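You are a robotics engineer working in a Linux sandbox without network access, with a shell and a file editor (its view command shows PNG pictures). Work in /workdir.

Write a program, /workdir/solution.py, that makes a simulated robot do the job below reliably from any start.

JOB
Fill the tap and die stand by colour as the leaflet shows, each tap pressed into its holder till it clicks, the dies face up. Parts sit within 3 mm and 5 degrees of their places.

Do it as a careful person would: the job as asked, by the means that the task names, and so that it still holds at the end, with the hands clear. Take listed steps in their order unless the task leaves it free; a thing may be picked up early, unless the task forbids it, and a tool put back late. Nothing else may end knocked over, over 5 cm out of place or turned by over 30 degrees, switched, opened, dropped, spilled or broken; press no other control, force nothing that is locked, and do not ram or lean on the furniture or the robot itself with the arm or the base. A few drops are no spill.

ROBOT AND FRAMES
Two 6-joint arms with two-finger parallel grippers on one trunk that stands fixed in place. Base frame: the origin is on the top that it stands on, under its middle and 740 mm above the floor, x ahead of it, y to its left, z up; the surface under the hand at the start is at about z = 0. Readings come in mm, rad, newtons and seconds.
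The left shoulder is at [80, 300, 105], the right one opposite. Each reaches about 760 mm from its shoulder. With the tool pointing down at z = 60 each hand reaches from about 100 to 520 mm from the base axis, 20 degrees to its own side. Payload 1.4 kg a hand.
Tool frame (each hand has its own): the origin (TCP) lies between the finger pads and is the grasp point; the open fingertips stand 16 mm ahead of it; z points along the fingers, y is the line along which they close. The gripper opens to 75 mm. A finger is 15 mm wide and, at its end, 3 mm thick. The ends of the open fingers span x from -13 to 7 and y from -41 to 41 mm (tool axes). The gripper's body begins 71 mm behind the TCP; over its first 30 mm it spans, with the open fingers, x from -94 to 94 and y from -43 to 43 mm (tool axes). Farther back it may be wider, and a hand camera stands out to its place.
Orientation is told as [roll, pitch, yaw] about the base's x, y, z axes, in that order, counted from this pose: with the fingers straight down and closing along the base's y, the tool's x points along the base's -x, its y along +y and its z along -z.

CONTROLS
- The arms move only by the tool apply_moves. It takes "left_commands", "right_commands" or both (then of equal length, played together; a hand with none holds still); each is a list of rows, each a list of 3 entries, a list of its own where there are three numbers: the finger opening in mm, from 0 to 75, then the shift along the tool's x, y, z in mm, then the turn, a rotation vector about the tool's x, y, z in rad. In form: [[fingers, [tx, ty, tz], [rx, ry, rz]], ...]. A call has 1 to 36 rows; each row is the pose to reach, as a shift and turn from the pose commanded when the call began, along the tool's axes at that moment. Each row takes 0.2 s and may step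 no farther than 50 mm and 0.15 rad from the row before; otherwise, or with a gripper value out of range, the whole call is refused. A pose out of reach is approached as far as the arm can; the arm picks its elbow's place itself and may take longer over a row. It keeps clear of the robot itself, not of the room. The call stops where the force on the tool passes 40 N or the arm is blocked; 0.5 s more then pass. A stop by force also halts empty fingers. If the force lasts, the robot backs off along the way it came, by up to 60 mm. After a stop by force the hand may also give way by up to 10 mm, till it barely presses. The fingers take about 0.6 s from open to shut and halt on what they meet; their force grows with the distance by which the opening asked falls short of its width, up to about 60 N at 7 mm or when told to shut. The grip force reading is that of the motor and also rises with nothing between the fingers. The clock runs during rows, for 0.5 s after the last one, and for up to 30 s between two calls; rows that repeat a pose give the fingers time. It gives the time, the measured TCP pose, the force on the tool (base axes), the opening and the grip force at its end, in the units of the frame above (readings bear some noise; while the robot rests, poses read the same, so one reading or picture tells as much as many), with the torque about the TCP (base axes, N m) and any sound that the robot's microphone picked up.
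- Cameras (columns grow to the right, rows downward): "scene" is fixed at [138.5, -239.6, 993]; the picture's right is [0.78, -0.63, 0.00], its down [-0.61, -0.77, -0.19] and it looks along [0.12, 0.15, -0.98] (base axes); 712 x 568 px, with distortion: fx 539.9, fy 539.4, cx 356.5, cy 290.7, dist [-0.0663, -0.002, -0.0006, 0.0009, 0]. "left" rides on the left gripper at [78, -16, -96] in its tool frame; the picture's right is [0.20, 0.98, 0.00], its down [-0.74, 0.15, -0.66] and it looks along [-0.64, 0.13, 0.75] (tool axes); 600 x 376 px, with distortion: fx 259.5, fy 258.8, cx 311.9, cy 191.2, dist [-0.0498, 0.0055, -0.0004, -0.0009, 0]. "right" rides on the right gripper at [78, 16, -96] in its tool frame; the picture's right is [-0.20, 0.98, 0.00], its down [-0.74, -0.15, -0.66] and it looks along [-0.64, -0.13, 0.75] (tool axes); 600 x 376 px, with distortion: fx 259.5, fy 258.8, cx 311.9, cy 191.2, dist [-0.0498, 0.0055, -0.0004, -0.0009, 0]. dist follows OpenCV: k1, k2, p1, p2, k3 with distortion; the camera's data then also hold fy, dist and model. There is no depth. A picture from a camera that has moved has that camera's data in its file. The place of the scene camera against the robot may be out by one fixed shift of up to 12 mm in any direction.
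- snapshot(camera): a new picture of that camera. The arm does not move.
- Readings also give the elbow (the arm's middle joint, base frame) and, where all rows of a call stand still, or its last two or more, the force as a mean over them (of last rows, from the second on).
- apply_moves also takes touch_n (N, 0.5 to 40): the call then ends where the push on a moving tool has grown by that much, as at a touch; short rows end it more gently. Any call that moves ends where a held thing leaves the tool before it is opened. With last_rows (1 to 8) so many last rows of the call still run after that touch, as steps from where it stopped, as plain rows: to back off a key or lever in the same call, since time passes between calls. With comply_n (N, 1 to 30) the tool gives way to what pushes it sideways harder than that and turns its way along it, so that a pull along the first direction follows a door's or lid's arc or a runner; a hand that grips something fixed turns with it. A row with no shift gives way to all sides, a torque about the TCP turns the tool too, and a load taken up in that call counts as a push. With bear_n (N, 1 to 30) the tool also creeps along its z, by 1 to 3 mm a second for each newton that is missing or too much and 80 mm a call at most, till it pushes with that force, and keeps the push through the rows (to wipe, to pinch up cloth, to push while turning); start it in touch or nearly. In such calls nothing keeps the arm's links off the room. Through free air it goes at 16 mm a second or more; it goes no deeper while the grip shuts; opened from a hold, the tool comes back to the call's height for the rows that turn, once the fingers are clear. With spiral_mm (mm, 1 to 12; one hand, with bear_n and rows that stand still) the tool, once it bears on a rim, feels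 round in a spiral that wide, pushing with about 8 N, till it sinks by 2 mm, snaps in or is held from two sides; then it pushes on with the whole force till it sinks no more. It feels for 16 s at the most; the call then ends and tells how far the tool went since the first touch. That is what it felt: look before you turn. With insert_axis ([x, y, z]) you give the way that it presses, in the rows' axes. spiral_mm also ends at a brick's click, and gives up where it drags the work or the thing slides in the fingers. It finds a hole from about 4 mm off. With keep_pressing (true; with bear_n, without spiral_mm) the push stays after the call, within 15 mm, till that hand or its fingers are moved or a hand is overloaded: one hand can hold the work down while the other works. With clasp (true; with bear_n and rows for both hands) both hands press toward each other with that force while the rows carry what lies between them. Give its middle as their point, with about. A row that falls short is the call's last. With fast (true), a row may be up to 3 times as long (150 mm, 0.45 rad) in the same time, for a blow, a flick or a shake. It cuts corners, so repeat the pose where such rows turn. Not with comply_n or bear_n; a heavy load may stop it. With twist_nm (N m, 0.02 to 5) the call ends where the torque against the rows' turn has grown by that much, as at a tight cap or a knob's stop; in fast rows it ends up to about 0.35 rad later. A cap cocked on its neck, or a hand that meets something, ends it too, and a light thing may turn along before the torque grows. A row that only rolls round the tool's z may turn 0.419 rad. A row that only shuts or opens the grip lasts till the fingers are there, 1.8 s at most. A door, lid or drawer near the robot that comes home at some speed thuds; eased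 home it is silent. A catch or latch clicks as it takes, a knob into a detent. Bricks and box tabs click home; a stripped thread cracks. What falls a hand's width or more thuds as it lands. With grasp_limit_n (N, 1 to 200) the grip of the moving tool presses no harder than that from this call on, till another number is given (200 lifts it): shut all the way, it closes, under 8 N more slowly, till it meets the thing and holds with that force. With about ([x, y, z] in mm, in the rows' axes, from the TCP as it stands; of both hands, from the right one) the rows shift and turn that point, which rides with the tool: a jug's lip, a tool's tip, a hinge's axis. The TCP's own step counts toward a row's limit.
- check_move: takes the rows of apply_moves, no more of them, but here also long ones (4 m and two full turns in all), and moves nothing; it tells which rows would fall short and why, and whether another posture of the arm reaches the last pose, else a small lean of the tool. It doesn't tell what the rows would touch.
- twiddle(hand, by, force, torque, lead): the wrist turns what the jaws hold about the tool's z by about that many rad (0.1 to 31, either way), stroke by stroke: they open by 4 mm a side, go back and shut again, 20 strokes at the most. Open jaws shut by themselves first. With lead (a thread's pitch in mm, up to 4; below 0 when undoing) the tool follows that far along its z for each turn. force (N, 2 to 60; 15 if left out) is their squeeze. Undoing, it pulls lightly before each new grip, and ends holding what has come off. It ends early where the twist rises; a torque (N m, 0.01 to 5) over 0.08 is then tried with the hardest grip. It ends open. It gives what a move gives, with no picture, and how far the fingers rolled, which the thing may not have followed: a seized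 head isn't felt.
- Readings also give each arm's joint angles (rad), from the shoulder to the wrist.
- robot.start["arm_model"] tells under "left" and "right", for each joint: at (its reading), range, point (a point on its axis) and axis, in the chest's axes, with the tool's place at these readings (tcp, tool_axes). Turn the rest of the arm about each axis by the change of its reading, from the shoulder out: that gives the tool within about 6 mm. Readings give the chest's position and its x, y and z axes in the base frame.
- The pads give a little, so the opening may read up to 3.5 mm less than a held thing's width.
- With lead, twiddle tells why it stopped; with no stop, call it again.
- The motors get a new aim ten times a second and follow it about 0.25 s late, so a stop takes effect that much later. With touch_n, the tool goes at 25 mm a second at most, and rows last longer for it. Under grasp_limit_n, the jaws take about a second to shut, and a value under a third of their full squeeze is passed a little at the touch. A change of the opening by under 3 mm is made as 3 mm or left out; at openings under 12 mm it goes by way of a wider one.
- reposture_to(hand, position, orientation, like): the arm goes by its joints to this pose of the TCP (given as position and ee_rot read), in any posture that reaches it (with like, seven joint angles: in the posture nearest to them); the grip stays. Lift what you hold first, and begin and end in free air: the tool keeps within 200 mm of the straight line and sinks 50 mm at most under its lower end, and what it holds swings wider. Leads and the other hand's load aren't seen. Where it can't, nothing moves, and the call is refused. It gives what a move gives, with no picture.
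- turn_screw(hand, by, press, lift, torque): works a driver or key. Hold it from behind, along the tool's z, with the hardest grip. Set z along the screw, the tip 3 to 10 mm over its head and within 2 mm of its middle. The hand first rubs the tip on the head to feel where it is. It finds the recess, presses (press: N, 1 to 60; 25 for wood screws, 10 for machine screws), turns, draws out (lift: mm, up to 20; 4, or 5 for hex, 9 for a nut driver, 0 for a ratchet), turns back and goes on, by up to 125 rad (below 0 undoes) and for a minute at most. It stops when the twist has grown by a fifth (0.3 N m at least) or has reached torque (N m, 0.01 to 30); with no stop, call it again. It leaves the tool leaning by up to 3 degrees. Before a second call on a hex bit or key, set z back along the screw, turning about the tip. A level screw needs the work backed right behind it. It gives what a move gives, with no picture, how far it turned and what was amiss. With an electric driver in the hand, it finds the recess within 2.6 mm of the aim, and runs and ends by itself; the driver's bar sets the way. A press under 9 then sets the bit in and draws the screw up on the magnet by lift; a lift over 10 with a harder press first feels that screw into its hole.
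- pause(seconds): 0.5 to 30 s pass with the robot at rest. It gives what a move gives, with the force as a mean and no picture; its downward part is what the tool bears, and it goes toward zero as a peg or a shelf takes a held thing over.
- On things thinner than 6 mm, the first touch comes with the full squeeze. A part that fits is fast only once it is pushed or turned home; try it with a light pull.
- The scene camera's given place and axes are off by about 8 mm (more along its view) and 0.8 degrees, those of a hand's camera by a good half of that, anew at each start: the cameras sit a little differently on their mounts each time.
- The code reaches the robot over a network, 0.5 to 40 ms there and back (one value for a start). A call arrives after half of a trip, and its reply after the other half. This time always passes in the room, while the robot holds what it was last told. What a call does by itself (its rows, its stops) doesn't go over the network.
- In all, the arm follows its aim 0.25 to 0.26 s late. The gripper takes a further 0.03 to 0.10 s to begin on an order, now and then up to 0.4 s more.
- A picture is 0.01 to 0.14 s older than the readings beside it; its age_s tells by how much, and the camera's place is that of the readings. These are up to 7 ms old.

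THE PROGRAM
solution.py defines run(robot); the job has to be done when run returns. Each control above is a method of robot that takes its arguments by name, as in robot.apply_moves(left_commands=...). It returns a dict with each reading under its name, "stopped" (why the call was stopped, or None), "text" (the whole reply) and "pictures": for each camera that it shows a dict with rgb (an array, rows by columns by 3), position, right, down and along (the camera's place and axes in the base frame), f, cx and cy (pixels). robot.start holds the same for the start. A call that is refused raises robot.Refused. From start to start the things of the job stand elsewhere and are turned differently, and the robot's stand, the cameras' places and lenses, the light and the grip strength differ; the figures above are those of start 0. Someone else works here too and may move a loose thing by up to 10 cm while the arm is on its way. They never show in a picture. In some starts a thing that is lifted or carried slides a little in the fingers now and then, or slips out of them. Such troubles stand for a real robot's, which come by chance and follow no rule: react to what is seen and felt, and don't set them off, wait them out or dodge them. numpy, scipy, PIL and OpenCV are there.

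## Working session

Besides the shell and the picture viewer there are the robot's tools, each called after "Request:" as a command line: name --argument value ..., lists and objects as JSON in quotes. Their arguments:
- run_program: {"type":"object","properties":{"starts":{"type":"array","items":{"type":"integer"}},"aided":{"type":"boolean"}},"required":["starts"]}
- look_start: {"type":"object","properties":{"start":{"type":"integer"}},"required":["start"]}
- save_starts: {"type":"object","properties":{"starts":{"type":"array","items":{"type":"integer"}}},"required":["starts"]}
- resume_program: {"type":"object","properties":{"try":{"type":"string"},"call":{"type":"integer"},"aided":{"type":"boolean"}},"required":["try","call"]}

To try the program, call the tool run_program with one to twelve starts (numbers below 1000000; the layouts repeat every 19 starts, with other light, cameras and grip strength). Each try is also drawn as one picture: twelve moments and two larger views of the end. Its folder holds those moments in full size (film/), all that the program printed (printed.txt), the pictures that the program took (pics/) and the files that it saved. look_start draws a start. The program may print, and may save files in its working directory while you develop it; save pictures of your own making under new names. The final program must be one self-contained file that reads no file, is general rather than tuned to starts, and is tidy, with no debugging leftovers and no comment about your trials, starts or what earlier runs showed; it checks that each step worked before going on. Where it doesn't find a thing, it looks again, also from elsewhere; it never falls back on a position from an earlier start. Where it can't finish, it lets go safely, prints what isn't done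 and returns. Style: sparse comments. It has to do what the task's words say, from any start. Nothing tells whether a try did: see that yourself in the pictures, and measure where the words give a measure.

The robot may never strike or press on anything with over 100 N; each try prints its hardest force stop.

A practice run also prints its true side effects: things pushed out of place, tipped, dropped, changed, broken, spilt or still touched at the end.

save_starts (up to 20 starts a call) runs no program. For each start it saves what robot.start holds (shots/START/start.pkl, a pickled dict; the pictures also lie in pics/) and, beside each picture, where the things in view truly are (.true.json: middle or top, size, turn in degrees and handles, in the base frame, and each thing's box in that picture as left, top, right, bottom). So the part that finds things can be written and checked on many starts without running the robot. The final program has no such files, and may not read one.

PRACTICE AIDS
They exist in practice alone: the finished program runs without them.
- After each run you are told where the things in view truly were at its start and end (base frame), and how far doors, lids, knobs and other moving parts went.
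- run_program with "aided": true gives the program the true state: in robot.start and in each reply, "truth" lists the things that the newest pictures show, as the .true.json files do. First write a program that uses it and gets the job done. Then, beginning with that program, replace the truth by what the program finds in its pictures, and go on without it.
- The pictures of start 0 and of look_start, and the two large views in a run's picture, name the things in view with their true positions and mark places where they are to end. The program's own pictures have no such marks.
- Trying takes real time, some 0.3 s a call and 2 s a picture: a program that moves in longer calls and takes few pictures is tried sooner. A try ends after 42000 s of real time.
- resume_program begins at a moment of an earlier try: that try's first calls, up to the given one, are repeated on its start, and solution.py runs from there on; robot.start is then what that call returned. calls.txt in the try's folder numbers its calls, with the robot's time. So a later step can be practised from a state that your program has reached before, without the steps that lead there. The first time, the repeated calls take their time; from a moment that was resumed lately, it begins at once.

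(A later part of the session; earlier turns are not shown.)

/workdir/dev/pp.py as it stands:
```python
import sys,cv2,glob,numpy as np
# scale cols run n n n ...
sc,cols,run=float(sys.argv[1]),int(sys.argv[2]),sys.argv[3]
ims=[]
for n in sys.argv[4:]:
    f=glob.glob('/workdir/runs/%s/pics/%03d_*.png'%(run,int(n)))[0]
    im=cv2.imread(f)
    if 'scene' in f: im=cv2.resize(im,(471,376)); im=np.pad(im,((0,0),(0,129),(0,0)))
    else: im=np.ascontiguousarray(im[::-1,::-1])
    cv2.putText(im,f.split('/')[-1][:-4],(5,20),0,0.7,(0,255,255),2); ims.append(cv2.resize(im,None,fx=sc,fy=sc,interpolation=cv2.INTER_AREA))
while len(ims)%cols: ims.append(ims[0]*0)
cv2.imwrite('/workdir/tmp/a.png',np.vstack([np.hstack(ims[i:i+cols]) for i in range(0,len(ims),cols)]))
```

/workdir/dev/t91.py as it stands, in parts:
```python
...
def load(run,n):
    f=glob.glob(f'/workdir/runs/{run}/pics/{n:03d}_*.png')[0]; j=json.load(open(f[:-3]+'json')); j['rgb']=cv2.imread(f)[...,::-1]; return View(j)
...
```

```bash
cd /workdir && python3 dev/pp.py 0.7 3 059_start487 169 171 178 182 185 187 189 193 201; sed -n 1800,2327p solution.py
```

```text
# ---------------------------------------------------------------- the job

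class Job:
    # Aims at a seat, ahead of and beside the camera's view, to be tried in turn.
    OFFSETS = ((0, 0), (0, 0), (-1.5, 0), (1.5, 0), (0, 1.5), (0, -1.5), (-3, 0), (3, 0))
    SIDES = (40, 25, 55, 10), (-40, -25, -55, -10), (0, 12, -12)

    def __init__(self, robot):
        self.bench = Bench(robot)
        self.planner = Planner(self.bench)
        self.arm = self.held = self.witness = None
        self.done, self.clicked, self.fallen = set(), set(), set()
        self.troubles, self.aims = {}, dict.fromkeys(self.bench.shapes, 0)

    def other(self, arm):
        return self.bench.arms[arm is self.bench.arms[0]]

    def travel(self, arm, T):
        goal = arm.chain.ik(T)
        corners = None if goal is None else self.planner.route(arm, goal, arm.gap, self.held if arm is self.arm else None)
        if corners is None:
            raise Snag("no clear way")
        arm.run(corners)

    def park(self, arm):
        if not arm.parked:
            with contextlib.suppress(Snag):
                self.travel(arm, arm.parking)

    def visit(self, arm, poses):
        """Takes an empty hand to the first of some poses that it can get to."""
        for T in itertools.islice(poses, 3):
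            corners = self.planner.route(arm, arm.chain.ik(T), 75)
            if corners is not None:
                arm.opening = 75
                arm.run(corners)
                return True
        return False

    # ------------------------------------------------------------ seeing

    def spot(self, arm, shape, reach):
        """The fit of a part round its known place in a new picture; the place follows it."""
        bench = self.bench
        view, T = bench.look(arm), bench.things[shape].T
        fit = bench.match(view, shape, T, reach, bench.leeway(shape, T))
        if bench.sure(fit) and norm(fit.T[:2, 3] - T[:2, 3]) > 5:
            bench.things[shape] = Thing(shape, shifted(fit.T, UP * (T[2, 3] - fit.T[2, 3])))
        return fit

    def glance(self, point, turns=(0, 20, -20, 45, -45), distances=(270, 330), far_arm=False, part=None):
        """A picture of a point, or of a lying part there, as a list that is empty where no hand gets to see it."""
        arms = sorted(self.bench.arms, key=lambda arm: norm(point[:2] - arm.chain.base))[far_arm:]
        usual, cramped = ((65, 55, 75, 45), distances, turns), ((75, 90, 105), (200, 160), np.multiply(turns, 2))
        for options, arm in [(usual, arm) for arm in arms] + [(cramped, arms[0])]:
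            self.park(self.other(arm))
            poses = self.planner.vantages(arm, point, *options)
            if self.visit(arm, (T for T in poses if not part or self.planner.obscured(*part, (T @ arm.mount)[None, :3, 3]) < 0.7)):
                return [self.bench.look(arm)]
        return []

    def search(self, shape):
        """Looks for a part round the place where it was last, then over the whole bench; any sign of it gets a closer look."""
        bench, checked = self.bench, []
        views = [bench.look(arm) for arm in bench.arms if not arm.parked]
        near = bench.last_seen.get(shape, bench.stand.T[:3, 3]) * (1, 1, 0)
        grid = np.mgrid[90:600:160, -600:450:170, 0:1].reshape(3, -1).T.astype(float)
        points = sorted(grid[bench.ground.near_bare(grid)], key=lambda p: norm(p - near))
        for i, (point, far_arm) in enumerate([(near, False), (near, True)] + [(p, far) for far in (False, True) for p in points]):
            new = self.glance(point, far_arm=far_arm) + ([bench.picture()] if i % 4 == 1 else [])
            views = (views + new)[-3:]
            merit, T = bench.locate(views, shape) if new else (0, None)
            if merit > 0.12 and sum(norm(T[:2, 3] - p) < 15 for p in checked) < 2:
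                mark, part = at(T, UP * shape.mark), (shape, T) if lying(T) and isinstance(shape, Tap) else None
                close = [view for turns in self.SIDES for view in self.glance(mark, turns, (200, 250, 310), part=part)]
                if close:
                    checked.append(T[:2, 3])
                    merit, T = bench.locate(close, shape, T)
                # Where no closer look is to be had it takes more to be sure, unless an arm's base hides much of the part.
                if merit > (0.2 if close or any(norm(mark[:2] - arm.chain.base) < 170 for arm in bench.arms) else 0.42):
                    self.note(shape, bench.rested(close or views, shape, T), close + views)
                    return True
        return False

    def note(self, shape, T, views):
        """Takes in where a lost part is: it may be in its place after all, or have moved along with the rack."""
        bench = self.bench
        T = shape.turned_over(T) if isinstance(shape, Die) and T[2, 2] < 0 else T
        bench.things[shape] = thing = Thing(shape, T)
        if upright(T) and norm((T - bench.home(shape))[:3, 3]) < 2.5 and (shape in self.clicked or not isinstance(shape, Tap)):
            self.verify(views[0].source, shape)
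        elif upright(T) and isinstance(shape, Tap) and not bench.on_stand(T[:3, 3]):
            loose = [tap for tap in bench.shapes[8:] if tap in bench.things and not bench.on_stand(bench.things[tap].T[:3, 3])]
            bench.find_rack(views, loose)
        bench.things.setdefault(shape, thing)

    def read_face(self, die):
        """Notes which way up a die lies after a fall: only its face is engraved."""
        bench, T, marks = self.bench, self.bench.things[die].T, []
        T = T if upright(T) else die.turned_over(T)
        for turns in self.SIDES:
            for view in self.glance(at(T, UP * die.height), turns, (180, 220, 270)):
                fit = bench.match(view, die, T, 8, bench.leeway(die, T))
                if bench.sure(fit) and fit.shown > 0.7:
                    marks.append(die.lettering(view, fit.T))
        if marks and np.mean(marks, 0).max() > 0.045:
            self.fallen.discard(die)
            bench.things[die] = Thing(die, T)
        elif marks:
            self.done.discard(die)
            bench.things[die] = Thing(die, die.turned_over(T))

    def in_hand(self, view, level=False):
        """The held part's pose; it can only shift and turn in the plane of the pads."""
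        arm, (shape, held) = self.arm, self.held
        G = arm.T @ pose(None, PAD)

        def fit(T, shift, turn):
            S = np.kron(np.eye(2), T[:3, :3].T) @ rigid_sensitivity(G, T[:3, 3])
            # A holder's black stub is left out, as it merges with the hole behind it.
            sleeve = [(Plinth, T @ flat(0, 0, -8))] * isinstance(shape, Holder)
            return Fit(view, shape, T, S @ np.diag(np.square([0.01, turn, 0.01, shift, 0.5, shift])) @ S.T, sleeve, (4, 3, 2))

        best = stayed = fit(arm.T @ held, 0.8, 0.012)
        if stayed.support < 0.87:
            # A tap's turn hardly shows from here; it is left to the other hand's camera.
            turns, spread = ((0,), 0.025) if level or isinstance(shape, Tap) else ((0, 0.12, -0.12, 0.25, -0.25, 0.4, -0.4), 0.08)
            turned = (G @ pose(rot([0, turn, 0])) @ inv(G) @ arm.T @ held for turn in turns)
            shifts = disc(12, 1.0)[:, [0, 2, 1]] @ G[:3, :3].T
            slid = max((fit(best_shift(view, shape, T, shifts), 3, spread) for T in turned), key=lambda f: f.count * f.support ** 2)
            gain = 1.0 if slid.support > max(0.8, stayed.support + 0.08) else 1.15 if slid.support > 0.68 else 1.7
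            if slid.support > stayed.support and slid.count > gain * stayed.count + 3 and self.bench.sure(slid):
                best = slid
        if best is not stayed:
            self.held = shape, inv(arm.T) @ best.T
        return inv(arm.T) @ best.T if self.bench.sure(best) else held

    def sight_seat(self):
        """From one picture: the middle of the seat's rim, and the held part's pose."""
        bench, arm, shape = self.bench, self.arm, self.held[0]
        view = bench.look(arm, self.held)
        held = self.in_hand(view)
        carried = [(shape, arm.T @ held)]
        fit = bench.match(view, bench.stand.shape, bench.stand.T, 0, [0.005] * 3 + [2, 2, 1.5], bench.others(None) + carried)
        stand = fit.T if fit.support > 0.6 and fit.count > 15 else bench.stand.T
        rim = at(stand, shape.place + UP * shape.depth)
        if isinstance(shape, Tap):
            holder = bench.shapes[4 + shape.colour]
            seat = stand @ flat(*holder.place)
            fit = bench.match(view, holder, seat, 0, (0.01, 0.01, 0.01, 0.8, 0.8, 0.4), bench.others(holder) + carried)
            seat = fit.T if bench.sure(fit) else seat
            rim = at(seat, UP * holder.height)
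            if self.witness:
                held = self.second_sight(holder, seat, held, view.eye)
        return rim, held

    def second_sight(self, holder, seat, held, eye):
        """The other hand's camera tells what the carrying hand's cannot: how far away the tap is from it, and how it leans."""
        bench, shape, T = self.bench, self.held[0], self.arm.T @ held
        view = bench.picture(self.witness)
        fit = bench.match(view, holder, seat, 6, (0.003, 0.003, 0.003, 3, 3, 2), bench.others(holder) + [(shape, T)])
        if fit.support < 0.45 or fit.count < 15:
            return held
        view.T = shifted(view.T, seat[:3, 3] - fit.T[:3, 3])
        ring, others = UP * shape.ring, bench.others(shape)
        ray, across = unit(at(T, ring) - eye), self.arm.T[:3, 1]

        def turned(turn):
            start = pose(rot(across * turn), at(T, ring)) @ shifted(T, -at(T, ring))
            axes = start[:3, :3].T @ np.c_[ray, across]
            S = np.c_[np.r_[0, 0, 0, 3 * axes[:, 0]], 0.02 * np.r_[axes[:, 1], cross(ring, axes[:, 1])]]
            start = best_shift(view, shape, start, np.linspace(-9, 9, 19)[:, None] * ray, others)
            fit = Fit(view, shape, start, S @ S.T + np.diag(np.square([0.002] * 3 + [0.1, 0.1, 0.6])), others, (3, 2, 2))
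            return fit.support - 0.06 * bool(turn) - 0.1 * abs(turn), fit

        fit = max(map(turned, [0] + [s * turn for turn in np.arange(0.08, 0.4, 0.04) for s in (1, -1)]), key=lambda f: f[0])[1]
        if fit.support < 0.5 or fit.count < 10:
            return held
        shift = ray * ((at(fit.T, ring) - at(T, ring)) @ ray)
        self.held = shape, inv(self.arm.T) @ shifted(fit.T, at(T, ring) + shift - at(fit.T, ring))
        return self.held[1]

    def seated(self, view, shape):
        """Whether a picture shows a part in its place; None where it cannot tell."""
        bench = self.bench
        fit = bench.match(view, bench.stand.shape, bench.stand.T, 0, [0.005] * 3 + [2, 2, 1.5])
        home = (fit.T if fit.support > 0.6 and fit.count > 15 else bench.stand.T) @ flat(*shape.place)
        lean = 0.05 if isinstance(shape, Die) else 0.015
        fit = bench.match(view, shape, home, 3, (lean, lean, 0.005, 1.5, 1.5, 1.5))
        aside, tilt = norm(cross(fit.T[:3, 3] - home[:3, 3], unit(view.eye - home[:3, 3]))), angle(fit.T[:3, 2], home[:3, 2])
        if fit.shown < 0.3:
            return None
        return bool(fit.support > 0.45 and aside < (3 if isinstance(shape, Tap) else 2.2) and tilt < 3.2)

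    def verify(self, arm, shape):
        """Whether a part sits in its place; a doubtful picture is outvoted by two others."""
        votes = [self.seated(self.bench.look(arm), shape)]
        for turns in ((0, 20, -20), (45, -45, 30, -30, 0)):
            if votes == [True] or votes.count(False) == 2:
                break
            middle = at(self.bench.home(shape), UP * shape.height / 2)
            if self.visit(arm, self.planner.vantages(arm, middle, (45, 55, 38), (180, 220, 270), turns)):
                votes.append(self.seated(self.bench.look(arm), shape))
        if votes.count(True) > votes.count(False):
            self.done.add(shape)
            self.bench.things[shape] = Thing(shape, self.bench.home(shape))
        else:
            self.done.discard(shape)
            self.bench.forget(shape)

    def inspect(self):
        """Looks the filled stand over, and goes close to any part that does not show in its place."""
        bench, unseen = self.bench, set(self.done)
        arm = min(bench.arms, key=lambda arm: norm(bench.stand.T[:2, 3] - arm.chain.base))
        self.park(self.other(arm))
        for y in (70, -70):
            if self.visit(arm, self.planner.vantages(arm, at(bench.stand.T, (20, y, 40)), (42, 50, 58), (230, 270, 310))):
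                view = bench.look(arm)
                unseen = {shape for shape in unseen if not self.seated(view, shape)}
        for shape in sorted(unseen, key=bench.shapes.index):
            self.verify(arm, shape)

    # ------------------------------------------------------------ handling

    def pick(self, shape, move):
        bench, arm = self.bench, move.arm
        self.park(self.other(arm))
        arm.opening = gap = opening(shape, move.held, bool(move.waist))
        try:
            self.travel(arm, backed(move.grasp, Planner.APPROACH))
        except Snag:
            self.planner.failed.append(move.grasp)
            raise
        fit = self.spot(arm, shape, 20)
        off = norm((move.grasp @ move.held - fit.T)[:2, 3])
        # A faint fit will do where it bears out the known place.
        seen = bench.sure(fit) or off < 4 and fit.support > 0.3 and fit.count > 12
        if not seen:
            bench.forget(shape)
            self.planner.failed.append(move.grasp)
        if not seen or off > 8:
            raise Snag("the part is not where it was")
        try:
            T = self.close_on(shape, move, fit.T)
        except Snag:
            self.planner.failed.append(move.grasp)
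            self.withdraw(arm, gap)
            raise
        # The fingers have centred the part and, unless they took it askew, set it square.
        held = inv(arm.T) @ T
        point, free = (UP * shape.height / 2, (0, 1, 0)) if endwise(held) else (at(inv(held), PAD) * UP, (1, 0, 1))
        askew = move.waist and angle(held[:3, 2], held[:3, 2] * free) > 12
        R = held[:3, :3] if askew else turn_onto(held[:3, 2], held[:3, 2] * free) @ held[:3, :3]
        self.arm, self.held = arm, (shape, pose(R, at(held, point) * (1, 0, 1) - R @ point))
        bench.forget(shape)
        view = bench.look(arm, self.held)
        self.held = shape, self.in_hand(view, abs(T[2, 2]) > 0.99)
        arm.load, arm.clicked = (shape.weight, at(self.held[1], UP * shape.height / 2)), False
        arm.doubt = np.maximum(arm.doubt, 0.4)
        arm.slide(shifted(arm.T, UP * self.planner.lift(shape, T)), 8)

    def close_on(self, shape, move, T):
        """Brings the fingers round a part by sight and shuts them; gives the part's pose as last seen."""
        arm, planned = move.arm, move.grasp @ move.held

        def grasp():
            R = turn_onto(planned[:3, 2], T[:3, 2]) if lying(T) else np.eye(3)
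            return shape.grasp(T, rot(UP * rotvec(R)[2]) @ move.grasp[:3, :3], move.waist)

        if move.waist:
            # In a tight spot, the fingers are lined up before they go down past its edges.
            above = backed(grasp(), 32)
            arm.slide(above)
            arm.settle(PAD, at(above, PAD), 1.0, 3.0, above[:3, 2])
        for turn, back in enumerate((14, 0, 0, 0)):
            if turn < 2:
                arm.slide(backed(grasp(), back))
            if not back:
                arm.settle(PAD, at(grasp(), PAD), 1.6, 1.3)
            fit = self.spot(arm, shape, 6)
            if fit.support < 0.2 < fit.shown:
                self.bench.forget(shape)
                raise Snag("the part is not where it was")
            T = fit.T if self.bench.sure(fit) else T
            miss = at(grasp(), PAD) - at(arm.T, PAD)
            if not back and norm(miss[:2]) < 2.6 + 0.4 * turn and abs(miss[2]) < 1.6 + 0.4 * turn:
                break
        else:
            raise Snag("the fingers do not get round the part")
        if lying(T) and (isinstance(shape, Tap) or at(grasp(), PAD)[2] < 10):
            arm.dip(PAD, at(grasp(), PAD)[2] - 3)
        arm.grip(0)
        under, over = (11, 6) if lying(T) or move.waist else (4.5, 2)
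        if arm.gap < 3 or not -under < arm.gap - shape.span(move.held) < over:
            raise Snag("the grasp missed")
        return T

    def withdraw(self, arm, gap):
        arm.follow([arm.q], free=False)
        arm.grip(gap)
        arm.doubt = np.maximum(arm.doubt, 0.4)
        arm.slide(backed(arm.T, Planner.APPROACH))

    def put(self, target):
        """Carries the held part to a target and lets go; tells whether it should now be in its place."""
        bench, arm, shape, home = self.bench, self.arm, self.held[0], False

        def placing():
            cost, G = self.planner.placing(arm, *self.held, target)
            if not np.isfinite(cost):
                raise Snag("no way to set the part down")
            return G

        self.travel(arm, shifted(placing(), UP * self.planner.lift(shape, target)))
        if bench.on_stand(target[:3, 3]):
            try:
                home = self.insert()
            except Snag:
                home = isinstance(shape, Tap) and arm.clicked
                if not home:
                    raise
        else:
            held = self.held[1]
            self.in_hand(bench.look(arm, self.held))
            if self.held[1] is not held:
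                self.travel(arm, shifted(placing(), UP * Planner.HOVER))
            foot = self.held[1][:3, 3]
            arm.slide(shifted(arm.T, target[:3, 3] + 6 * UP - at(arm.T, foot)))
            for z in (2, 6):
                arm.dip(foot, target[2, 3] - z)
            target = shifted(target, (at(arm.T, foot) - target[:3, 3]) * (1, 1, 0))
        held, self.held, arm.load = self.held[1], None, None
        self.clicked = self.clicked | {shape} if arm.clicked else self.clicked - {shape}
        bench.things[shape] = Thing(shape, target)
        self.withdraw(arm, opening(shape, held))
        return home

    def levelled(self, held, p):
        """The tool's pose, turned as little as need be, that holds the part upright with its foot at p."""
        R = turn_onto(self.arm.T[:3, :3] @ held[:3, 2], UP) @ self.arm.T[:3, :3]
        return pose(R, p - R @ held[:3, 3])

    def align(self, offset):
        """Brings the part's foot just over its seat, by sight."""
        arm = self.arm
        for turn in range(6):
            rim, held = self.sight_seat()
            foot = held[:3, 3]
            along = arm.descent(foot)
            goal = rim + offset + 4.5 * along
            miss, tilt = goal - at(arm.T, foot), angle((arm.T @ held)[:3, 2], UP)
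            aside = norm(miss - along * miss[2])
            if tilt > 6:
                raise Snag("the part has turned in the fingers")
            if aside < 0.6 + 0.2 * turn and abs(miss[2]) < 3.5 and tilt < 2.5:
                return rim, held
            if norm(miss) > 6 or tilt > 2:
                arm.slide(self.levelled(held, goal + UP))
            arm.settle(foot, goal, 0.5, 2.5, along)
        raise Snag("the part cannot be brought over its seat")

    def call_witness(self):
        """Brings the other hand's camera to see the held tap from the side."""
        other, own = self.other(self.arm), unit((self.arm.T @ self.arm.mount)[:2, 2])
        poses = self.planner.vantages(other, self.bench.home(self.held[0])[:3, 3] + UP * 45, (38, 48, 30), (250, 300, 370, 450))
        if self.visit(other, (T for T in poses if abs(unit((T @ other.mount)[:2, 2]) @ own) < 0.8)):
            self.witness = other

    def dismiss_witness(self):
        self.witness = None
        self.park(self.other(self.arm))

    def insert(self):
        """Sets the held part into its seat; tells whether it is home, which a tap held aslant is not yet."""
        arm, shape = self.arm, self.held[0]
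        ahead = unit((arm.T @ arm.mount)[:3, 2] * (1, 1, 0))
        for attempt in range(len(self.OFFSETS)):
            if isinstance(shape, Tap) and not self.witness:
                self.call_witness()
            forward, sideways = self.OFFSETS[self.aims[shape] % len(self.OFFSETS)]
            self.aims[shape] += 1
            rim, held = self.align((forward * ahead + sideways * cross(UP, ahead)) * (0.6 if isinstance(shape, Die) else 1))
            foot = held[:3, 3]
            if isinstance(shape, Die):
                if self.nest(rim, held, attempt >= 2):
                    return True
            elif self.enter(rim, foot) and self.sink(rim, held):
                if isinstance(shape, Holder) or held[2, 2] > -0.8:
                    return isinstance(shape, Holder) or arm.clicked
                if self.click(foot):
                    return True
            arm.follow([arm.q], free=False)
            arm.slide(shifted(arm.T, UP * (rim[2] + 7 - at(arm.T, foot)[2])))
        raise Snag("the part does not go in")

    def nest(self, rim, held, anyway):
        """Lowers a die till it is felt to be in its pocket; where the fingertips would hide that, only till it touches."""
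        arm, foot = self.arm, held[:3, 3]
        room = at(arm.T, PAD)[2] - toe(np.arctan2(-held[0, 2], -held[2, 2])) - at(arm.T, foot)[2]
        for z in (-5, -9, -12):
            arm.dip(foot, rim[2] + z)
            off = at(arm.T, foot) - rim
            if off[2] < 1 and (anyway or room < 3.2) or z < -5 and off[2] < -2.2:
                return True
            if norm(off[:2]) > 3.5:
                break
        return False

    def enter(self, rim, foot):
        """Lowers a holder or tap, and tells whether it went past the rim."""
        arm = self.arm
        for z in (-5, -9, -12):
            arm.dip(foot, rim[2] + z)
            if z < -5 and at(arm.T, foot)[2] < rim[2] - 4.5:
                return True
        arm.press(foot, 0, 7)
        return at(arm.T, foot)[2] < rim[2] - 5.5

    def sink(self, rim, held):
        """Leads a holder or tap down its hole, and tells whether it got deep enough."""
        arm, foot = self.arm, held[:3, 3]
        self.dismiss_witness()
        for depth in (12, 19, 24, 24):
            arm.slide(self.levelled(held, rim - UP * depth), 4, free=False)
            if depth > 20 and at(arm.T, foot)[2] < rim[2] - 16:
                return True
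        return arm.clicked

    def click(self, point):
        """Presses ever harder until the tap is heard to click."""
        arm, force = self.arm, 0
        while force < 36 and not arm.clicked:
            arm.press(point, force, max(force + 4.4, 10))
            force = max(force + 4.4, 10)
        if force:
            arm.press(point, force, 0)
        return arm.clicked

    # ------------------------------------------------------------ the order of work

    def lose(self):
        shape, held = self.held
        self.bench.last_seen[shape] = at(self.arm.T, held[:3, 3])
        self.fallen.add(shape)
        self.held = self.witness = self.arm.load = None

    def recover(self):
        """Notes a part that has slipped out, or lifts a held one out of contact."""
        arm = self.arm
        if self.held and arm.gap < 3:
            self.lose()
        elif self.held:
            self.dismiss_witness()
            with contextlib.suppress(Snag):
                arm.slide(shifted(arm.T, UP * np.clip(70 - at(arm.T, self.held[1][:3, 3])[2], 0, 25)), 8)

    def abandon(self):
        """Lowers the held part straight down and lets go of it."""
        arm, (shape, held) = self.arm, self.held
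        with contextlib.suppress(Snag):
            T = arm.T @ held
            arm.slide(shifted(arm.T, UP * min(Stand.height * self.bench.on_stand(T[:3, 3]) - shape.lowest(T), 0)), 6, free=False)
        self.lose()
        with contextlib.suppress(Snag):
            self.withdraw(arm, opening(shape, held))

    def fill(self, shape, dearest):
        """Brings one part to its place in as many moves as it takes, unless the next move costs too much."""
        bench, move, target, snags = self.bench, None, None, 0
        for attempt in itertools.count():
            try:
                if not self.held:
                    if shape not in bench.things and not self.search(shape):
                        return
                    if isinstance(shape, Die) and shape in self.fallen and not lying(bench.things[shape].T):
                        self.read_face(shape)
                    if shape in self.done or attempt > 12:
                        return
                    bench.explain()
                    move = self.planner.choose(shape)
                    if move.cost >= dearest:
                        return
                    target, snags = move.target, 0
                    self.pick(shape, move)
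                elif snags > 2:
                    target = self.planner.spare(self.arm, *self.held) if snags < 5 else None
                if target is None:
                    self.planner.failed.append(move.grasp)
                    self.abandon()
                elif self.put(target):
                    self.verify(self.arm, shape)
            except Snag as snag:
                snags, self.troubles[shape] = snags + 1, f" ({snag})"
                self.recover()

    def work(self):
        bench = self.bench
        if not any(bench.survey() for _ in range(2)):
            return
        dies, holders, taps = bench.shapes[:4], bench.shapes[4:8], bench.shapes[8:]
        for _ in range(2):
            # Awkward parts wait for the others of their step, and get a further try before the next step begins.
            for shapes, dearest in itertools.product((dies, holders, taps), (12, np.inf, np.inf)):
                for shape in shapes:
                    if shape not in self.done and (shape not in taps or holders[shape.colour] in self.done):
                        self.fill(shape, dearest)
            self.inspect()
            if len(self.done) == len(bench.shapes):
                return

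    def finish(self):
        """Lets go of anything still held, and takes both hands clear."""
        if self.held:
            self.abandon()
        for arm in self.bench.arms * 2 if self.bench.stand else ():
            self.park(arm)
        left = [shape.name + self.troubles.get(shape, "") for shape in self.bench.shapes if shape not in self.done]
        print("Not done: " + ", ".join(left) if left else "All dies, holders and taps are in place.")


def run(robot):
    job = Job(robot)
    try:
        with contextlib.suppress(Snag):
            job.work()
    finally:
        job.finish()
```

View /workdir/tmp/a.png

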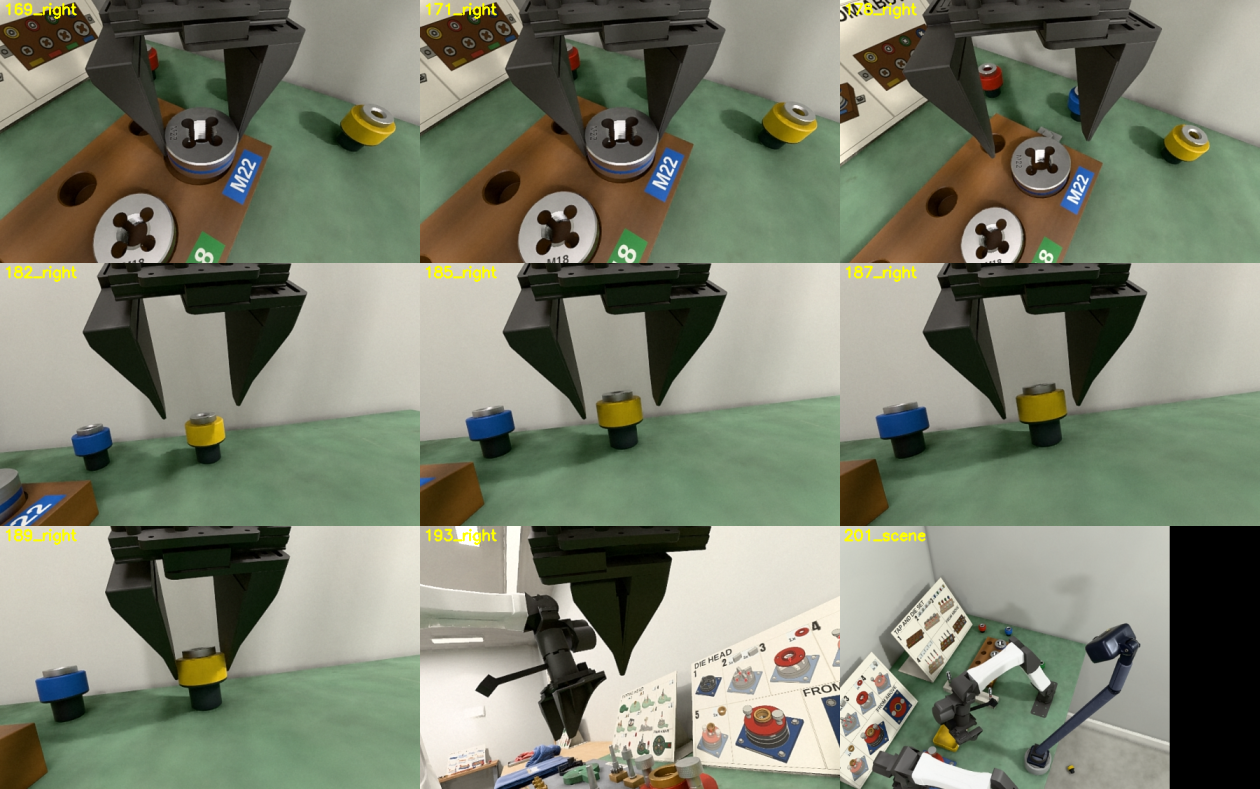

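```bash
cd /workdir && for n in 189 193 200; do cat runs/059_start487/pics/${n}_*.json | python3 -c "import json,sys; d=json.load(sys.stdin); print({k:v for k,v in d.items() if k in ('position','along','right','down','clock','age_s')})"; done; ls runs/059_start487/film; sed -n 1504,1800p solution.py
```

```text
{'position': [199.4, -490.1, 57.5], 'right': [0.9846, 0.1026, 0.1416], 'down': [-0.1363, -0.0578, 0.989], 'along': [0.1096, -0.9931, -0.0429], 'age_s': 0.038}
{'position': [186.4, -25.2, 198.3], 'right': [-0.839, 0.4696, 0.275], 'down': [0.0557, -0.4287, 0.9018], 'along': [0.5413, 0.7718, 0.3335], 'age_s': 0.02}
{'position': [196.3, -41.5, 218.3], 'right': [-0.7917, 0.605, 0.0847], 'down': [0.3968, 0.4038, 0.8243], 'along': [0.4645, 0.6863, -0.5598], 'age_s': 0.031}
00_0s.png
01_709s.png
02_1617s.png
03_1998s.png
04_2258s.png
05_2518s.png
06_2653s.png
07_2785s.png
08_2872s.png
09_3009s.png
10_3152s.png
11_3166s.png
# ---------------------------------------------------------------- planning

class Move:
    """One way to carry a part: the arm, its grasp and the part's pose in the hand, and where the part is put."""

    def __init__(self, cost, arm=None, grasp=None, held=None, waist=None, target=None):
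        self.cost, self.arm, self.grasp, self.held, self.waist, self.target = cost, arm, grasp, held, waist, target


def opening(shape, held, cramped=False):
    return shape.span(held) + (10 if cramped else 18)


def backed(T, distance):
    return shifted(T, -distance * T[:3, 2])


class Planner:
    TILTS = np.radians([-42, -37, -30, -20, -10, 0, 10, 20, 27, 32, 36, 40, 44, 48])
    TURNS = np.radians([0] + [s * a for a in range(12, 121, 12) for s in (1, -1)])
    LEVERS = np.array([420, 420, 330, 230, 190, 100])
    APPROACH, HOVER = 45.0, 14.0

    def __init__(self, bench):
        self.bench, self.random = bench, np.random.default_rng(0)
        self.failed, self.known = [], {}

    def clearance(self, arm, Q, gap, held=None, skip=(), onto=None):
        """For each posture, the distances to things around and to what lies beneath; at a grasp, the other arm is parked."""
        bench, hand = self.bench, np.s_[:, :-Arm.LINK_BALLS]
        C, r = arm.balls(Q, gap, held)
        near = np.minimum(bench.ground.distance(C), norm(C[..., :2]) - 50)
        for shape, thing in bench.things.items():
            if shape not in skip:
                close = (norm(C[..., :2] - thing.T[:2, 3]) < shape.height + 90) & (C[..., 2] < 240)
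                near[close] = np.minimum(near[close], part_distance(C[close], shape, thing.T))
        if bench.rack is not None:
            near = np.minimum(near, box_distance(C, bench.rack, bench.RACK_HALF, bench.RACK_HEIGHT))
        for a, b, radius in arm.bones(Q):
            near[hand] = np.minimum(near[hand], line_distance(C[hand], a, b) - radius + 6)
        for other in bench.arms:
            if other is not arm:
                q = other.chain.ik(other.parking) if onto else other.posture
                centres, radii = other.balls(q[None], 75)
                for p, radius in zip(centres[0, -Arm.UPPER_BALLS:], radii[-Arm.UPPER_BALLS:] + 25):
                    near = np.minimum(near, norm(C - p) - radius)
                near = np.minimum(near, norm(C - at(other.chain.fk(q), (-25, 0, -35))) - 95)
                for a, b, radius in other.bones(q[None]):
                    near = np.minimum(near, line_distance(C, a, b) - radius)
        table, stand = C[..., 2] + (0 if onto else -30), box_distance(C, bench.stand.T, Stand.half, Stand.height)
        if onto:
            (stand if onto == "stand" else table)[:, :-Arm.BODY_BALLS] += 15
        return (near - r).min(1), (np.minimum(table, stand) - r).min(1)

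    def costs(self, arm, lines, gap, skip, onto):
        """What each line of tool poses costs: infinite where it is out of reach or touches something."""
        costs, reached, Q = np.full(len(lines), np.inf), [], []
        for i, line in enumerate(lines):
            postures = arm.chain.postures(line)
            margin = min(map(arm.chain.margin, postures)) if len(postures) == len(line) else 0
            if margin > 0.06:
                q = postures[0]
                swing = (14 if onto == "stand" else 2) * (q[4] - np.pi / 2) ** 2
                past_mast = 5 * ramp(q[0], 1.4, 1.8)
                costs[i] = 10 * np.exp(-margin / 0.08) + 0.8 * q[5] ** 2 + swing + 10 * np.exp(-q[2] / 0.3) + past_mast
                reached.append(i)
                Q += postures
        if reached:
            clear = np.minimum(*self.clearance(arm, np.array(Q), gap, None, skip, onto)).reshape(len(reached), -1).min(1)
            costs[reached] += np.where(clear > 1, 50 * np.exp(-np.maximum(clear, 0) / 5), np.inf)
        return costs

    def sunk(self, shape, T):
        return not lying(T) and (self.bench.on_stand(T[:3, 3]) or isinstance(shape, Tap))

    def lift(self, shape, T):
        """How far a part has to rise to be free of its seat."""
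        return self.HOVER + shape.depth * self.sunk(shape, T)

    def line(self, shape, T, G):
        """The tool's poses round a grasp G of a part at T: there, on the way in, and lifted."""
        raised = shifted(G, UP * self.lift(shape, T))
        return [G, raised, backed(G, self.APPROACH / 3), backed(G, self.APPROACH * 2 / 3), backed(G, self.APPROACH)]

    def hidden(self, shape, T, eyes):
        """What it costs that other parts stand between each eye and a part."""
        mark = at(T, UP * shape.mark)
        P, room = mark + (eyes - mark)[:, None] * np.linspace(0.15, 0.85, 12)[:, None], np.full(len(eyes), 100.0)
        for other, where in self.bench.others(shape):
            if norm(where[:2, 3] - mark[:2]) < 150:
                room = np.minimum(room, part_distance(P, other, where).min(1))
        return 4 * ramp(room, 9, 1)

    def obscured(self, shape, T, eyes):
        """From 0 to 1, how badly each eye sees the paint of a part: end on, or past something."""
        mark = at(T, UP * shape.mark)
        rays = unit(eyes - mark)
        room = self.bench.room(mark + rays[:, None] * np.arange(shape.slim + 6, 150, 7)[:, None], shape).min(1)
        return np.maximum(ramp(np.abs(rays @ T[:3, 2]), 0.8, 0.97), ramp(room, 5, 0))

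    def cheapest_pose(self, arm, shape, T, poses, cramped=False):
        """The cost and the number of the best of some tool poses at a part."""
        onto, gap = "stand" if self.bench.on_stand(T[:3, 3]) else "table", opening(shape, inv(poses[0]) @ T, cramped)
        costs = self.costs(arm, [self.line(shape, T, G) for G in poses], gap, [shape], onto)
        eyes = np.array([(backed(G, back) @ arm.mount)[:3, 3] for G in poses for back in (0, 30)])
        costs += (14 * self.obscured(shape, T, eyes) if cramped else self.hidden(shape, T, eyes)).reshape(-1, 2).sum(1)
        for G in self.failed:
            costs += [40 * np.exp(-norm(rotvec(G[:3, :3].T @ H[:3, :3])) / 0.2 - norm((G - H)[:3, 3]) / 20) for H in poses]
        return costs.min(), costs.argmin()

    def best_line(self, arm, shape, T, tool_pose):
        """The cheapest of the tool's poses at a part, over all headings that its lie allows."""

        def price(yaws):
            cost, best = self.cheapest_pose(arm, shape, T, [tool_pose(yaw) for yaw in yaws])
            return cost, yaws[best]

        if abs(T[2, 2]) < 0.9:
            cost, yaw = price(np.arctan2(T[1, 2], T[0, 2]) + np.array([0, np.pi]))
        else:
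            d = T[:2, 3] - arm.chain.base
            cost, yaw = price(np.arctan2(d[1], d[0]) + self.TURNS)
            if 5 < cost < np.inf:
                cost, yaw = price(yaw + np.radians([0, -8, -4, 4, 8]))
        return cost, tool_pose(yaw)

    def grasps(self, arm, shape, T):
        """The best grasp for each tilt; a holder that lies close to something is also taken by its ends."""
        key = arm.side, T.tobytes()
            found = self.known[key] = []
            for turn in (0, np.pi / 2) if norm(T[:2, 3] - arm.chain.base) < 720 else ():
                if turn and not (isinstance(shape, Holder) and lying(T) and sum(move.cost < 12 for move in found) < 6):
                    break
                for tilt in self.TILTS:
                    cost, G = self.best_line(arm, shape, T, lambda yaw: shape.grasp(T, tool_rot(yaw + turn, tilt)))
                    if np.isfinite(cost):
                        found.append(Move(cost + 2 * (tilt - 0.2) ** 2, arm, G, inv(G) @ T))
        return sorted(self.known[key], key=lambda move: move.cost)

    def cramped_grasps(self, arm, shape, T):
        """The best grasps with barely opened fingers, for a part in a tight spot."""
        way, found = T[:2, 2] if lying(T) else T[:2, 3] - arm.chain.base, []
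        for waist, turn, lean, extra in shape.holds() if lying(T) else shape.standing_holds():
            poses = [shape.grasp(T, rot(UP * (np.arctan2(way[1], way[0]) + turn)) @ rot([lean, 0, 0]) @ tool_rot(yaw, tilt), waist)
                     for yaw in (0, np.pi)[:1 + lying(T)] for tilt in np.radians([-42, -30, -18, -6, 6, 18, 28, 36, 42, 46, 49])]
            cost, best = self.cheapest_pose(arm, shape, T, poses, True)
            found.append(Move(cost + extra + 10, arm, poses[best], inv(poses[best]) @ T, waist))
        return sorted(found, key=lambda move: move.cost)[:4]

    def placing(self, arm, shape, held, target):
        """The best tool pose that puts a held part on the target, with the fingers closing level."""
        on_stand, axis = self.bench.on_stand(target[:3, 3]), held[:3, 2]
        tilt = np.arctan2(-axis[0], -axis[2])
        if upright(target) and abs(tilt) > 1.15 or endwise(held) and not lying(target):
            return np.inf, None
        # On the open bench, a part that is set down a little aslant rights itself.
        tilt -= np.sign(tilt) * np.radians(angle(target[:3, 2], UP))
        lean = (np.clip(tilt, -0.65, 0.8) - tilt) * (not on_stand and not endwise(held) and (upright(target) or isinstance(shape, Die)))
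        lean = lean if upright(target) else np.clip(lean, -0.15, 0.15)
        level = tool_rot(0, 0.2)[0] if endwise(held) else (0, 1, 0)
        grip = inv(pose(frame(level, rot([0, lean, 0]) @ axis), held[:3, 3]))

        def tool_pose(yaw):
            return pose(frame((-np.sin(yaw), np.cos(yaw), 0), target[:3, 2]), target[:3, 3] + UP * shape.radius * abs(lean)) @ grip

        cost, G = self.best_line(arm, shape, target, tool_pose)
        return cost + 500 * lean ** 2 + ((14 if tilt > 0 else 28) * tilt ** 2 + 40 * tilt ** 4) * on_stand, G

    def direct(self, shape, T, target, limit=np.inf):
        best = Move(limit)
        # A cramped grasp only serves to bring a part into the open.
        casual = lying(target) or not lying(T) and not self.bench.on_stand(target[:3, 3])
        for arm in self.bench.arms:
            if norm(target[:2, 3] - arm.chain.base) < 680:
                for move in self.grasps(arm, shape, T):
                    if move.cost < best.cost and (casual or not move.waist):
                        cost = move.cost + self.placing(arm, shape, move.held, target)[0]
                        if cost < best.cost:
                            best = Move(cost, arm, move.grasp, move.held, move.waist, target)
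        return best

    def room(self, P, shape):
        return np.minimum(self.bench.ground.distance(P * (1, 1, 0) + 20 * UP), self.bench.room(P, shape))

    def free_spots(self, shape, count=6):
        """Clear places on the bench between the arms, where a part can be set down for a new grasp."""
        P = np.mgrid[90:480:15, -330:260:15, 20:21].reshape(3, -1).T.astype(float)
        room = self.room(P, shape)
        reach = np.array([norm(P[:, :2] - arm.chain.base) for arm in self.bench.arms])
        merit = np.minimum(room, 75) - 0.15 * np.maximum(reach - 400, 0).sum(0) - 0.5 * np.maximum(220 - reach, 0).sum(0)
        spots = []
        for p in P[np.argsort(-merit)][np.sort(-merit) < 0][:400]:
            if len(spots) < count and all(norm(p[:2] - s[:2, 3]) > 50 for s in spots):
                spots.append(flat(*p[:2]))
        return [s for s in spots if room[np.argmin(norm(P[:, :2] - s[:2, 3]))] > shape.radius + 12]

    def lies(self, shape, spots, count, sags):
        """Poses on its side at some spots, with a number of headings each, in which both ends of a part have room."""
        poses = [shape.laid(*spot[:3, 3], yaw, sag) for spot in spots for yaw in np.arange(count) * 2 * np.pi / count for sag in sags]
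        return [T for T in poses if self.room(at(T, [UP * 0, UP * shape.height]), shape).min() > shape.slim + 4]

    def cheapest(self, shape, T, stations):
        """The best move to any station; these are given with the cost of going on from them."""
        best = Move(np.inf)
        for onward, target in sorted(stations, key=lambda s: s[0]):
            if onward + 1 < best.cost:
                move = self.direct(shape, T, target, best.cost - onward)
                if move.arm:
                    best, move.cost = move, move.cost + onward
        return best

    def next_move(self, shape):
        """The next move for a part: home if that is safe, else to a place and a lie from which it gets there."""
        T, stations, self.known = self.bench.things[shape].T, [(0, self.bench.home(shape))], {}
        best = self.cheapest(shape, T, stations)
        if best.cost > 9:
            spots = self.free_spots(shape)
            if not isinstance(shape, Tap):
                stations += [(self.cheapest(shape, spot, stations).cost + 4, spot) for spot in spots]
                best = self.cheapest(shape, T, stations)
            if not upright(T) and best.cost > 25:
                lies = self.lies(shape, spots, 12, shape.sags[:1])
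                nearest = sorted(stations, key=lambda s: s[0])[:3]
                stations += [(self.cheapest(shape, lie, nearest).cost + 12, lie) for lie in lies]
                overturned = [] if lying(T) else [shape.laid(*spot[:3, 3], 0, -np.pi / 2) for spot in spots]
                stations += [(self.cheapest(shape, over, stations).cost + 8, over) for over in overturned]
            if best.cost > 25:
                for arm in self.bench.arms * (not self.sunk(shape, T)):
                    self.known[arm.side, T.tobytes()] = self.grasps(arm, shape, T) + self.cramped_grasps(arm, shape, T)
                best = self.cheapest(shape, T, stations)
        return best

    def choose(self, shape):
        """The best next move whose grasp the robot allows."""
        for _ in range(12):
            move = self.next_move(shape)
            if not move.arm or all(move.arm.allows(backed(move.grasp, back)) for back in (-7, self.APPROACH)):
                break
            self.failed.append(move.grasp)
        return move

    def spare(self, arm, shape, held):
        """A free place where a held part can be set down."""
        spots = self.free_spots(shape)
        poses = spots + self.lies(shape, spots, 6, shape.sags)
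        return min(poses, key=lambda T: self.placing(arm, shape, held, T)[0] - 100 * T[2, 2], default=None)

    def vantages(self, arm, point, slopes, distances, turns=(0, 20, -20, 45, -45)):
        """Clear tool poses from which an arm's camera sees a point."""
        d = point[:2] - arm.chain.base
        for distance, slope, turn in itertools.product(distances, np.radians(slopes), np.radians(turns)):
            heading = np.arctan2(d[1], d[0]) + turn
            R, ray = tool_rot(heading, 1.2 - slope), rot(UP * heading) @ (np.cos(slope), 0, -np.sin(slope))
            T = pose(R, point - distance * ray - R @ arm.mount[:3, 3])
            q, sight = arm.chain.ik(T), self.bench.ground.distance(point - np.arange(90, distance, 10)[:, None] * ray)
            if arm.chain.margin(q) > 0.1 and sight.min() > 0 and np.min(self.clearance(arm, q[None], 75)) > 22:
                yield T

    def route(self, arm, goal, gap, held=None):
        """Corner postures of a clear way to a goal posture, or None; it wants more room the farther it is from its ends."""
        nodes, limits = np.array([arm.posture, goal]), arm.chain.limits
        ends = np.array(self.clearance(arm, nodes, gap, held)) - 2

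        def lacking(Q):
            wanted = np.minimum((ends[:, None] + 0.12 * norm((Q[:, None] - nodes[:2]) * self.LEVERS)).min(2), 24)
            clear = np.hstack([self.clearance(arm, part, gap, held) for part in np.array_split(Q, len(Q) // 2000 + 1)])
            return (wanted - clear).max(0) + 100 * (clear[0] < min(3, ends[0].min()))

        lack = np.full((2, 2), np.nan)
        drawn_in = [arm.chain.ik(arm.lookout(0, radius, z, 0, tilt)) for radius, z, tilt in ((260, 210, 15), (150, 270, 32))]
        for count in (0, 25, 60, 150, 300):
            if count:
                f = self.random.uniform(-0.2, 1.2, (6 * count, 1)).clip(0, 1)
                Q = nodes[0] + f * (goal - nodes[0])
                Q += (self.random.choice(drawn_in, len(Q)) - Q) * self.random.uniform(-0.7, 1, f.shape).clip(0) * (0, 1, 1, 1, 1, 0)
                Q += self.random.normal(0, self.random.uniform(0.05, 0.45, f.shape) * (0.4, 1, 1, 1, 0.5, 0.7))
                Q = np.vstack([arm.came_by, np.clip(Q, limits[:, 0] + 0.1, limits[:, 1] - 0.1)])
                nodes = np.vstack([nodes, Q[lacking(Q) < 0][:count]])
                lack = np.pad(lack, (0, len(nodes) - len(lack)), constant_values=np.nan)
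            lengths = norm((nodes[:, None] - nodes) * self.LEVERS)
            linked = lengths <= np.sort(lengths, 1)[:, min(7, len(nodes) - 1), None]
            linked[:2] |= lengths[:2] < (np.inf if count < 100 else 300)
            i, j = np.nonzero(np.triu((linked | linked.T) & np.isnan(lack), 1))
            if len(i):
                steps = (lengths[i, j] / 14).astype(int) + 2
                along = lacking(np.vstack([np.linspace(nodes[a], nodes[b], n) for a, b, n in zip(i, j, steps)]))
                lack[i, j] = lack[j, i] = np.maximum.reduceat(along, np.cumsum(steps) - steps).clip(0)
            before = dijkstra(np.where(lack < 14, lengths + 60 + 100 * lack, 0), indices=1, return_predecessors=True)[1]
            way = [0]
            while before[way[-1]] >= 0:
                way.append(before[way[-1]])
            if way[1:] and lack[way[:-1], way[1:]].max() <= count / 22:
                return nodes[way[1:]]
        return None
```

View /workdir/runs/059_start483/film.png

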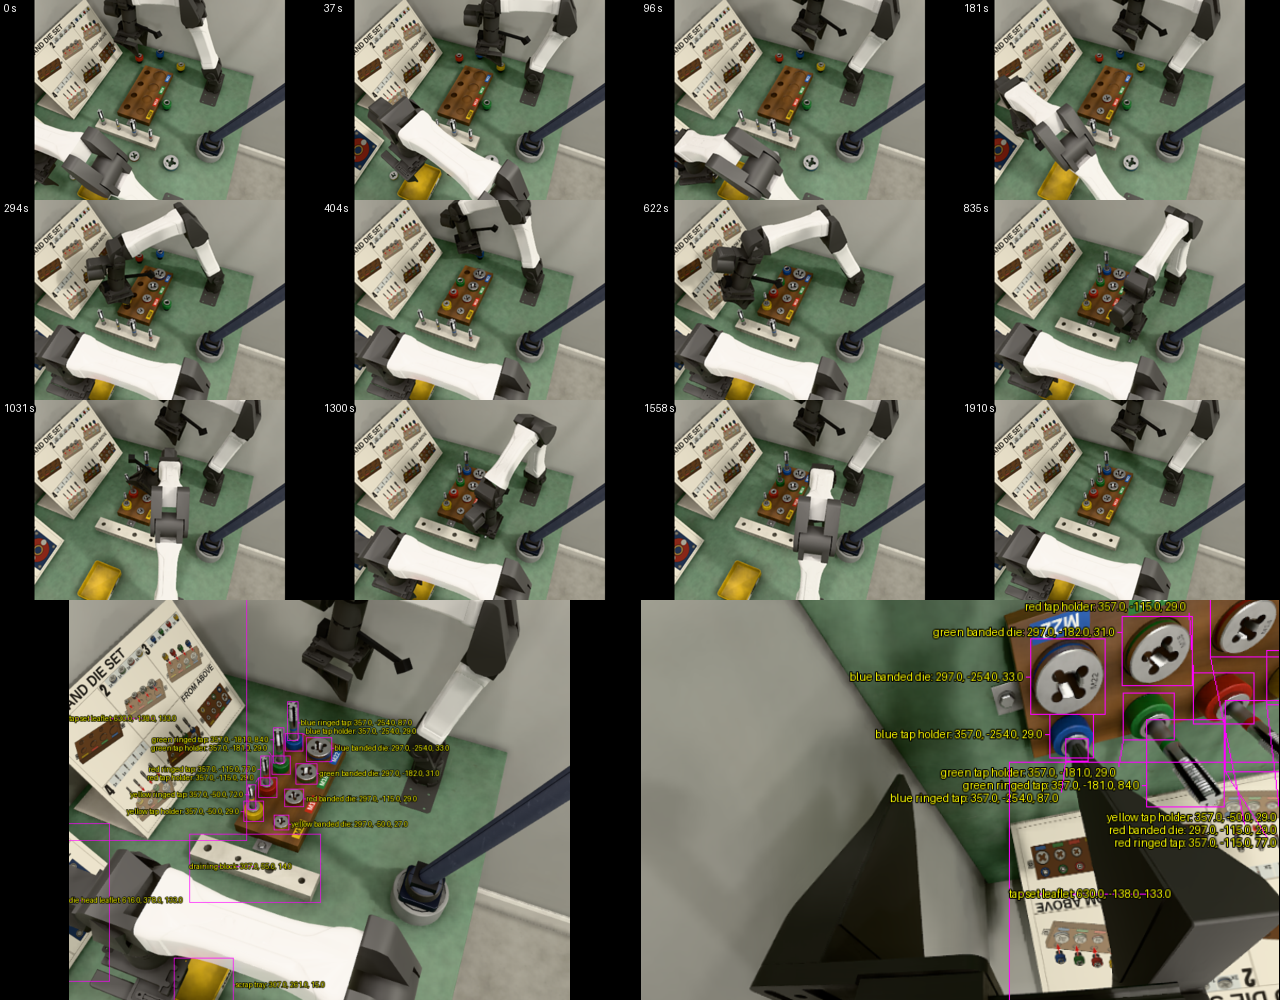

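```bash
cd /workdir && ls runs/059_start483/pics | grep png | awk -F_ '$1+0>=380' | sort -n | sed 's/.png//; s/_right/r/; s/_left/l/; s/_scene/S/' | tr '\n' ' '; awk 'NR%25==0' runs/059_start483/calls.txt | tr '\n' ';'
```

```text
380r 381l 385r 386l 391r 392l 396r 397l 405r 406l 413r 415r 417r 419r 421r 425l 426S 429r 431r 433r 436r 438r 443r 445r 449r 450l 454r 455l 472r 474r 476r 478r 480r 484r 485l 489r 490l 506r 509r 511r 513r 516r 520r 532l 533l 536r 538r 540r 542r 545r 547r 549r 552r 555r 567l 569l 572l 575l 578l 585l 591l 594l 597l 603l 611l 619l 625l 631l 638l 645l 654l 661l 669l 673l 679l 682l 689l 695l 702l 709l 715l 721l 728l 735l 741l 748l 755l 759l 766l 773l 775l 786l 796r 797r 799r 801r 803r 810r 812r 814r 817r 820r 831r 832r 834r 836r 838r 840r 844r 846r 848r 851r 854r 865r 866r 869l 872r 874r 876r 880l 882l 886l 889l 892l 903r 904r 907l 910l 912l 915l 917l 924l 927l 930l 942r 943r 946l 949r 952l 954l 957l 959l 961l 964l 967l 978r 979r 981r 983r 985r 987r 992r 994r 996r 999r 1001r 1003r 1005r 1007r 1009r 1013r 1015r 1019r 1022r 1026r 1027l 1033r 1034l 1037r 1038l 1049r 1051r 1053r 1055r 1059r 1060l 1066r 1067l 1071r 1072l 1086r 1088r 1090r 25 34.4 s snapshot;50 97.5 s apply_moves;75 138.7 s apply_moves;100 180.9 s snapshot;125 220.5 s snapshot;150 256.6 s apply_moves;175 289.4 s apply_moves;200 319.7 s snapshot;225 350.0 s apply_moves;250 381.8 s apply_moves;275 413.4 s apply_moves;300 448.1 s apply_moves;325 477.2 s snapshot;350 505.7 s apply_moves;375 534.5 s apply_moves;400 623.8 s apply_moves;425 654.8 s apply_moves;450 691.4 s snapshot;475 741.0 s apply_moves;500 807.2 s apply_moves;525 884.4 s apply_moves;550 912.1 s apply_moves;575 934.2 s snapshot;600 957.1 s apply_moves;625 980.5 s apply_moves;650 1002.2 s snapshot;675 1025.9 s apply_moves;700 1049.0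 s apply_moves;725 1072.5 s apply_moves;750 1114.2 s snapshot;775 1209.3 s apply_moves;800 1288.2 s apply_moves;825 1357.6 s apply_moves;850 1442.3 s apply_moves;875 1525.2 s snapshot;900 1612.8 s apply_moves;925 1696.1 s snapshot;950 1769.2 s snapshot;975 1836.3 s apply_moves;1000 1867.3 s apply_moves;1025 1895.1 s apply_moves;
```

```bash
cd /workdir && python3 dev/pp.py 0.55 4 059_start483 372 380 396 405 413 421 426 532 536 545 555 567 578 585 603 638 673 735 773 786
```

```text
(no output)
```

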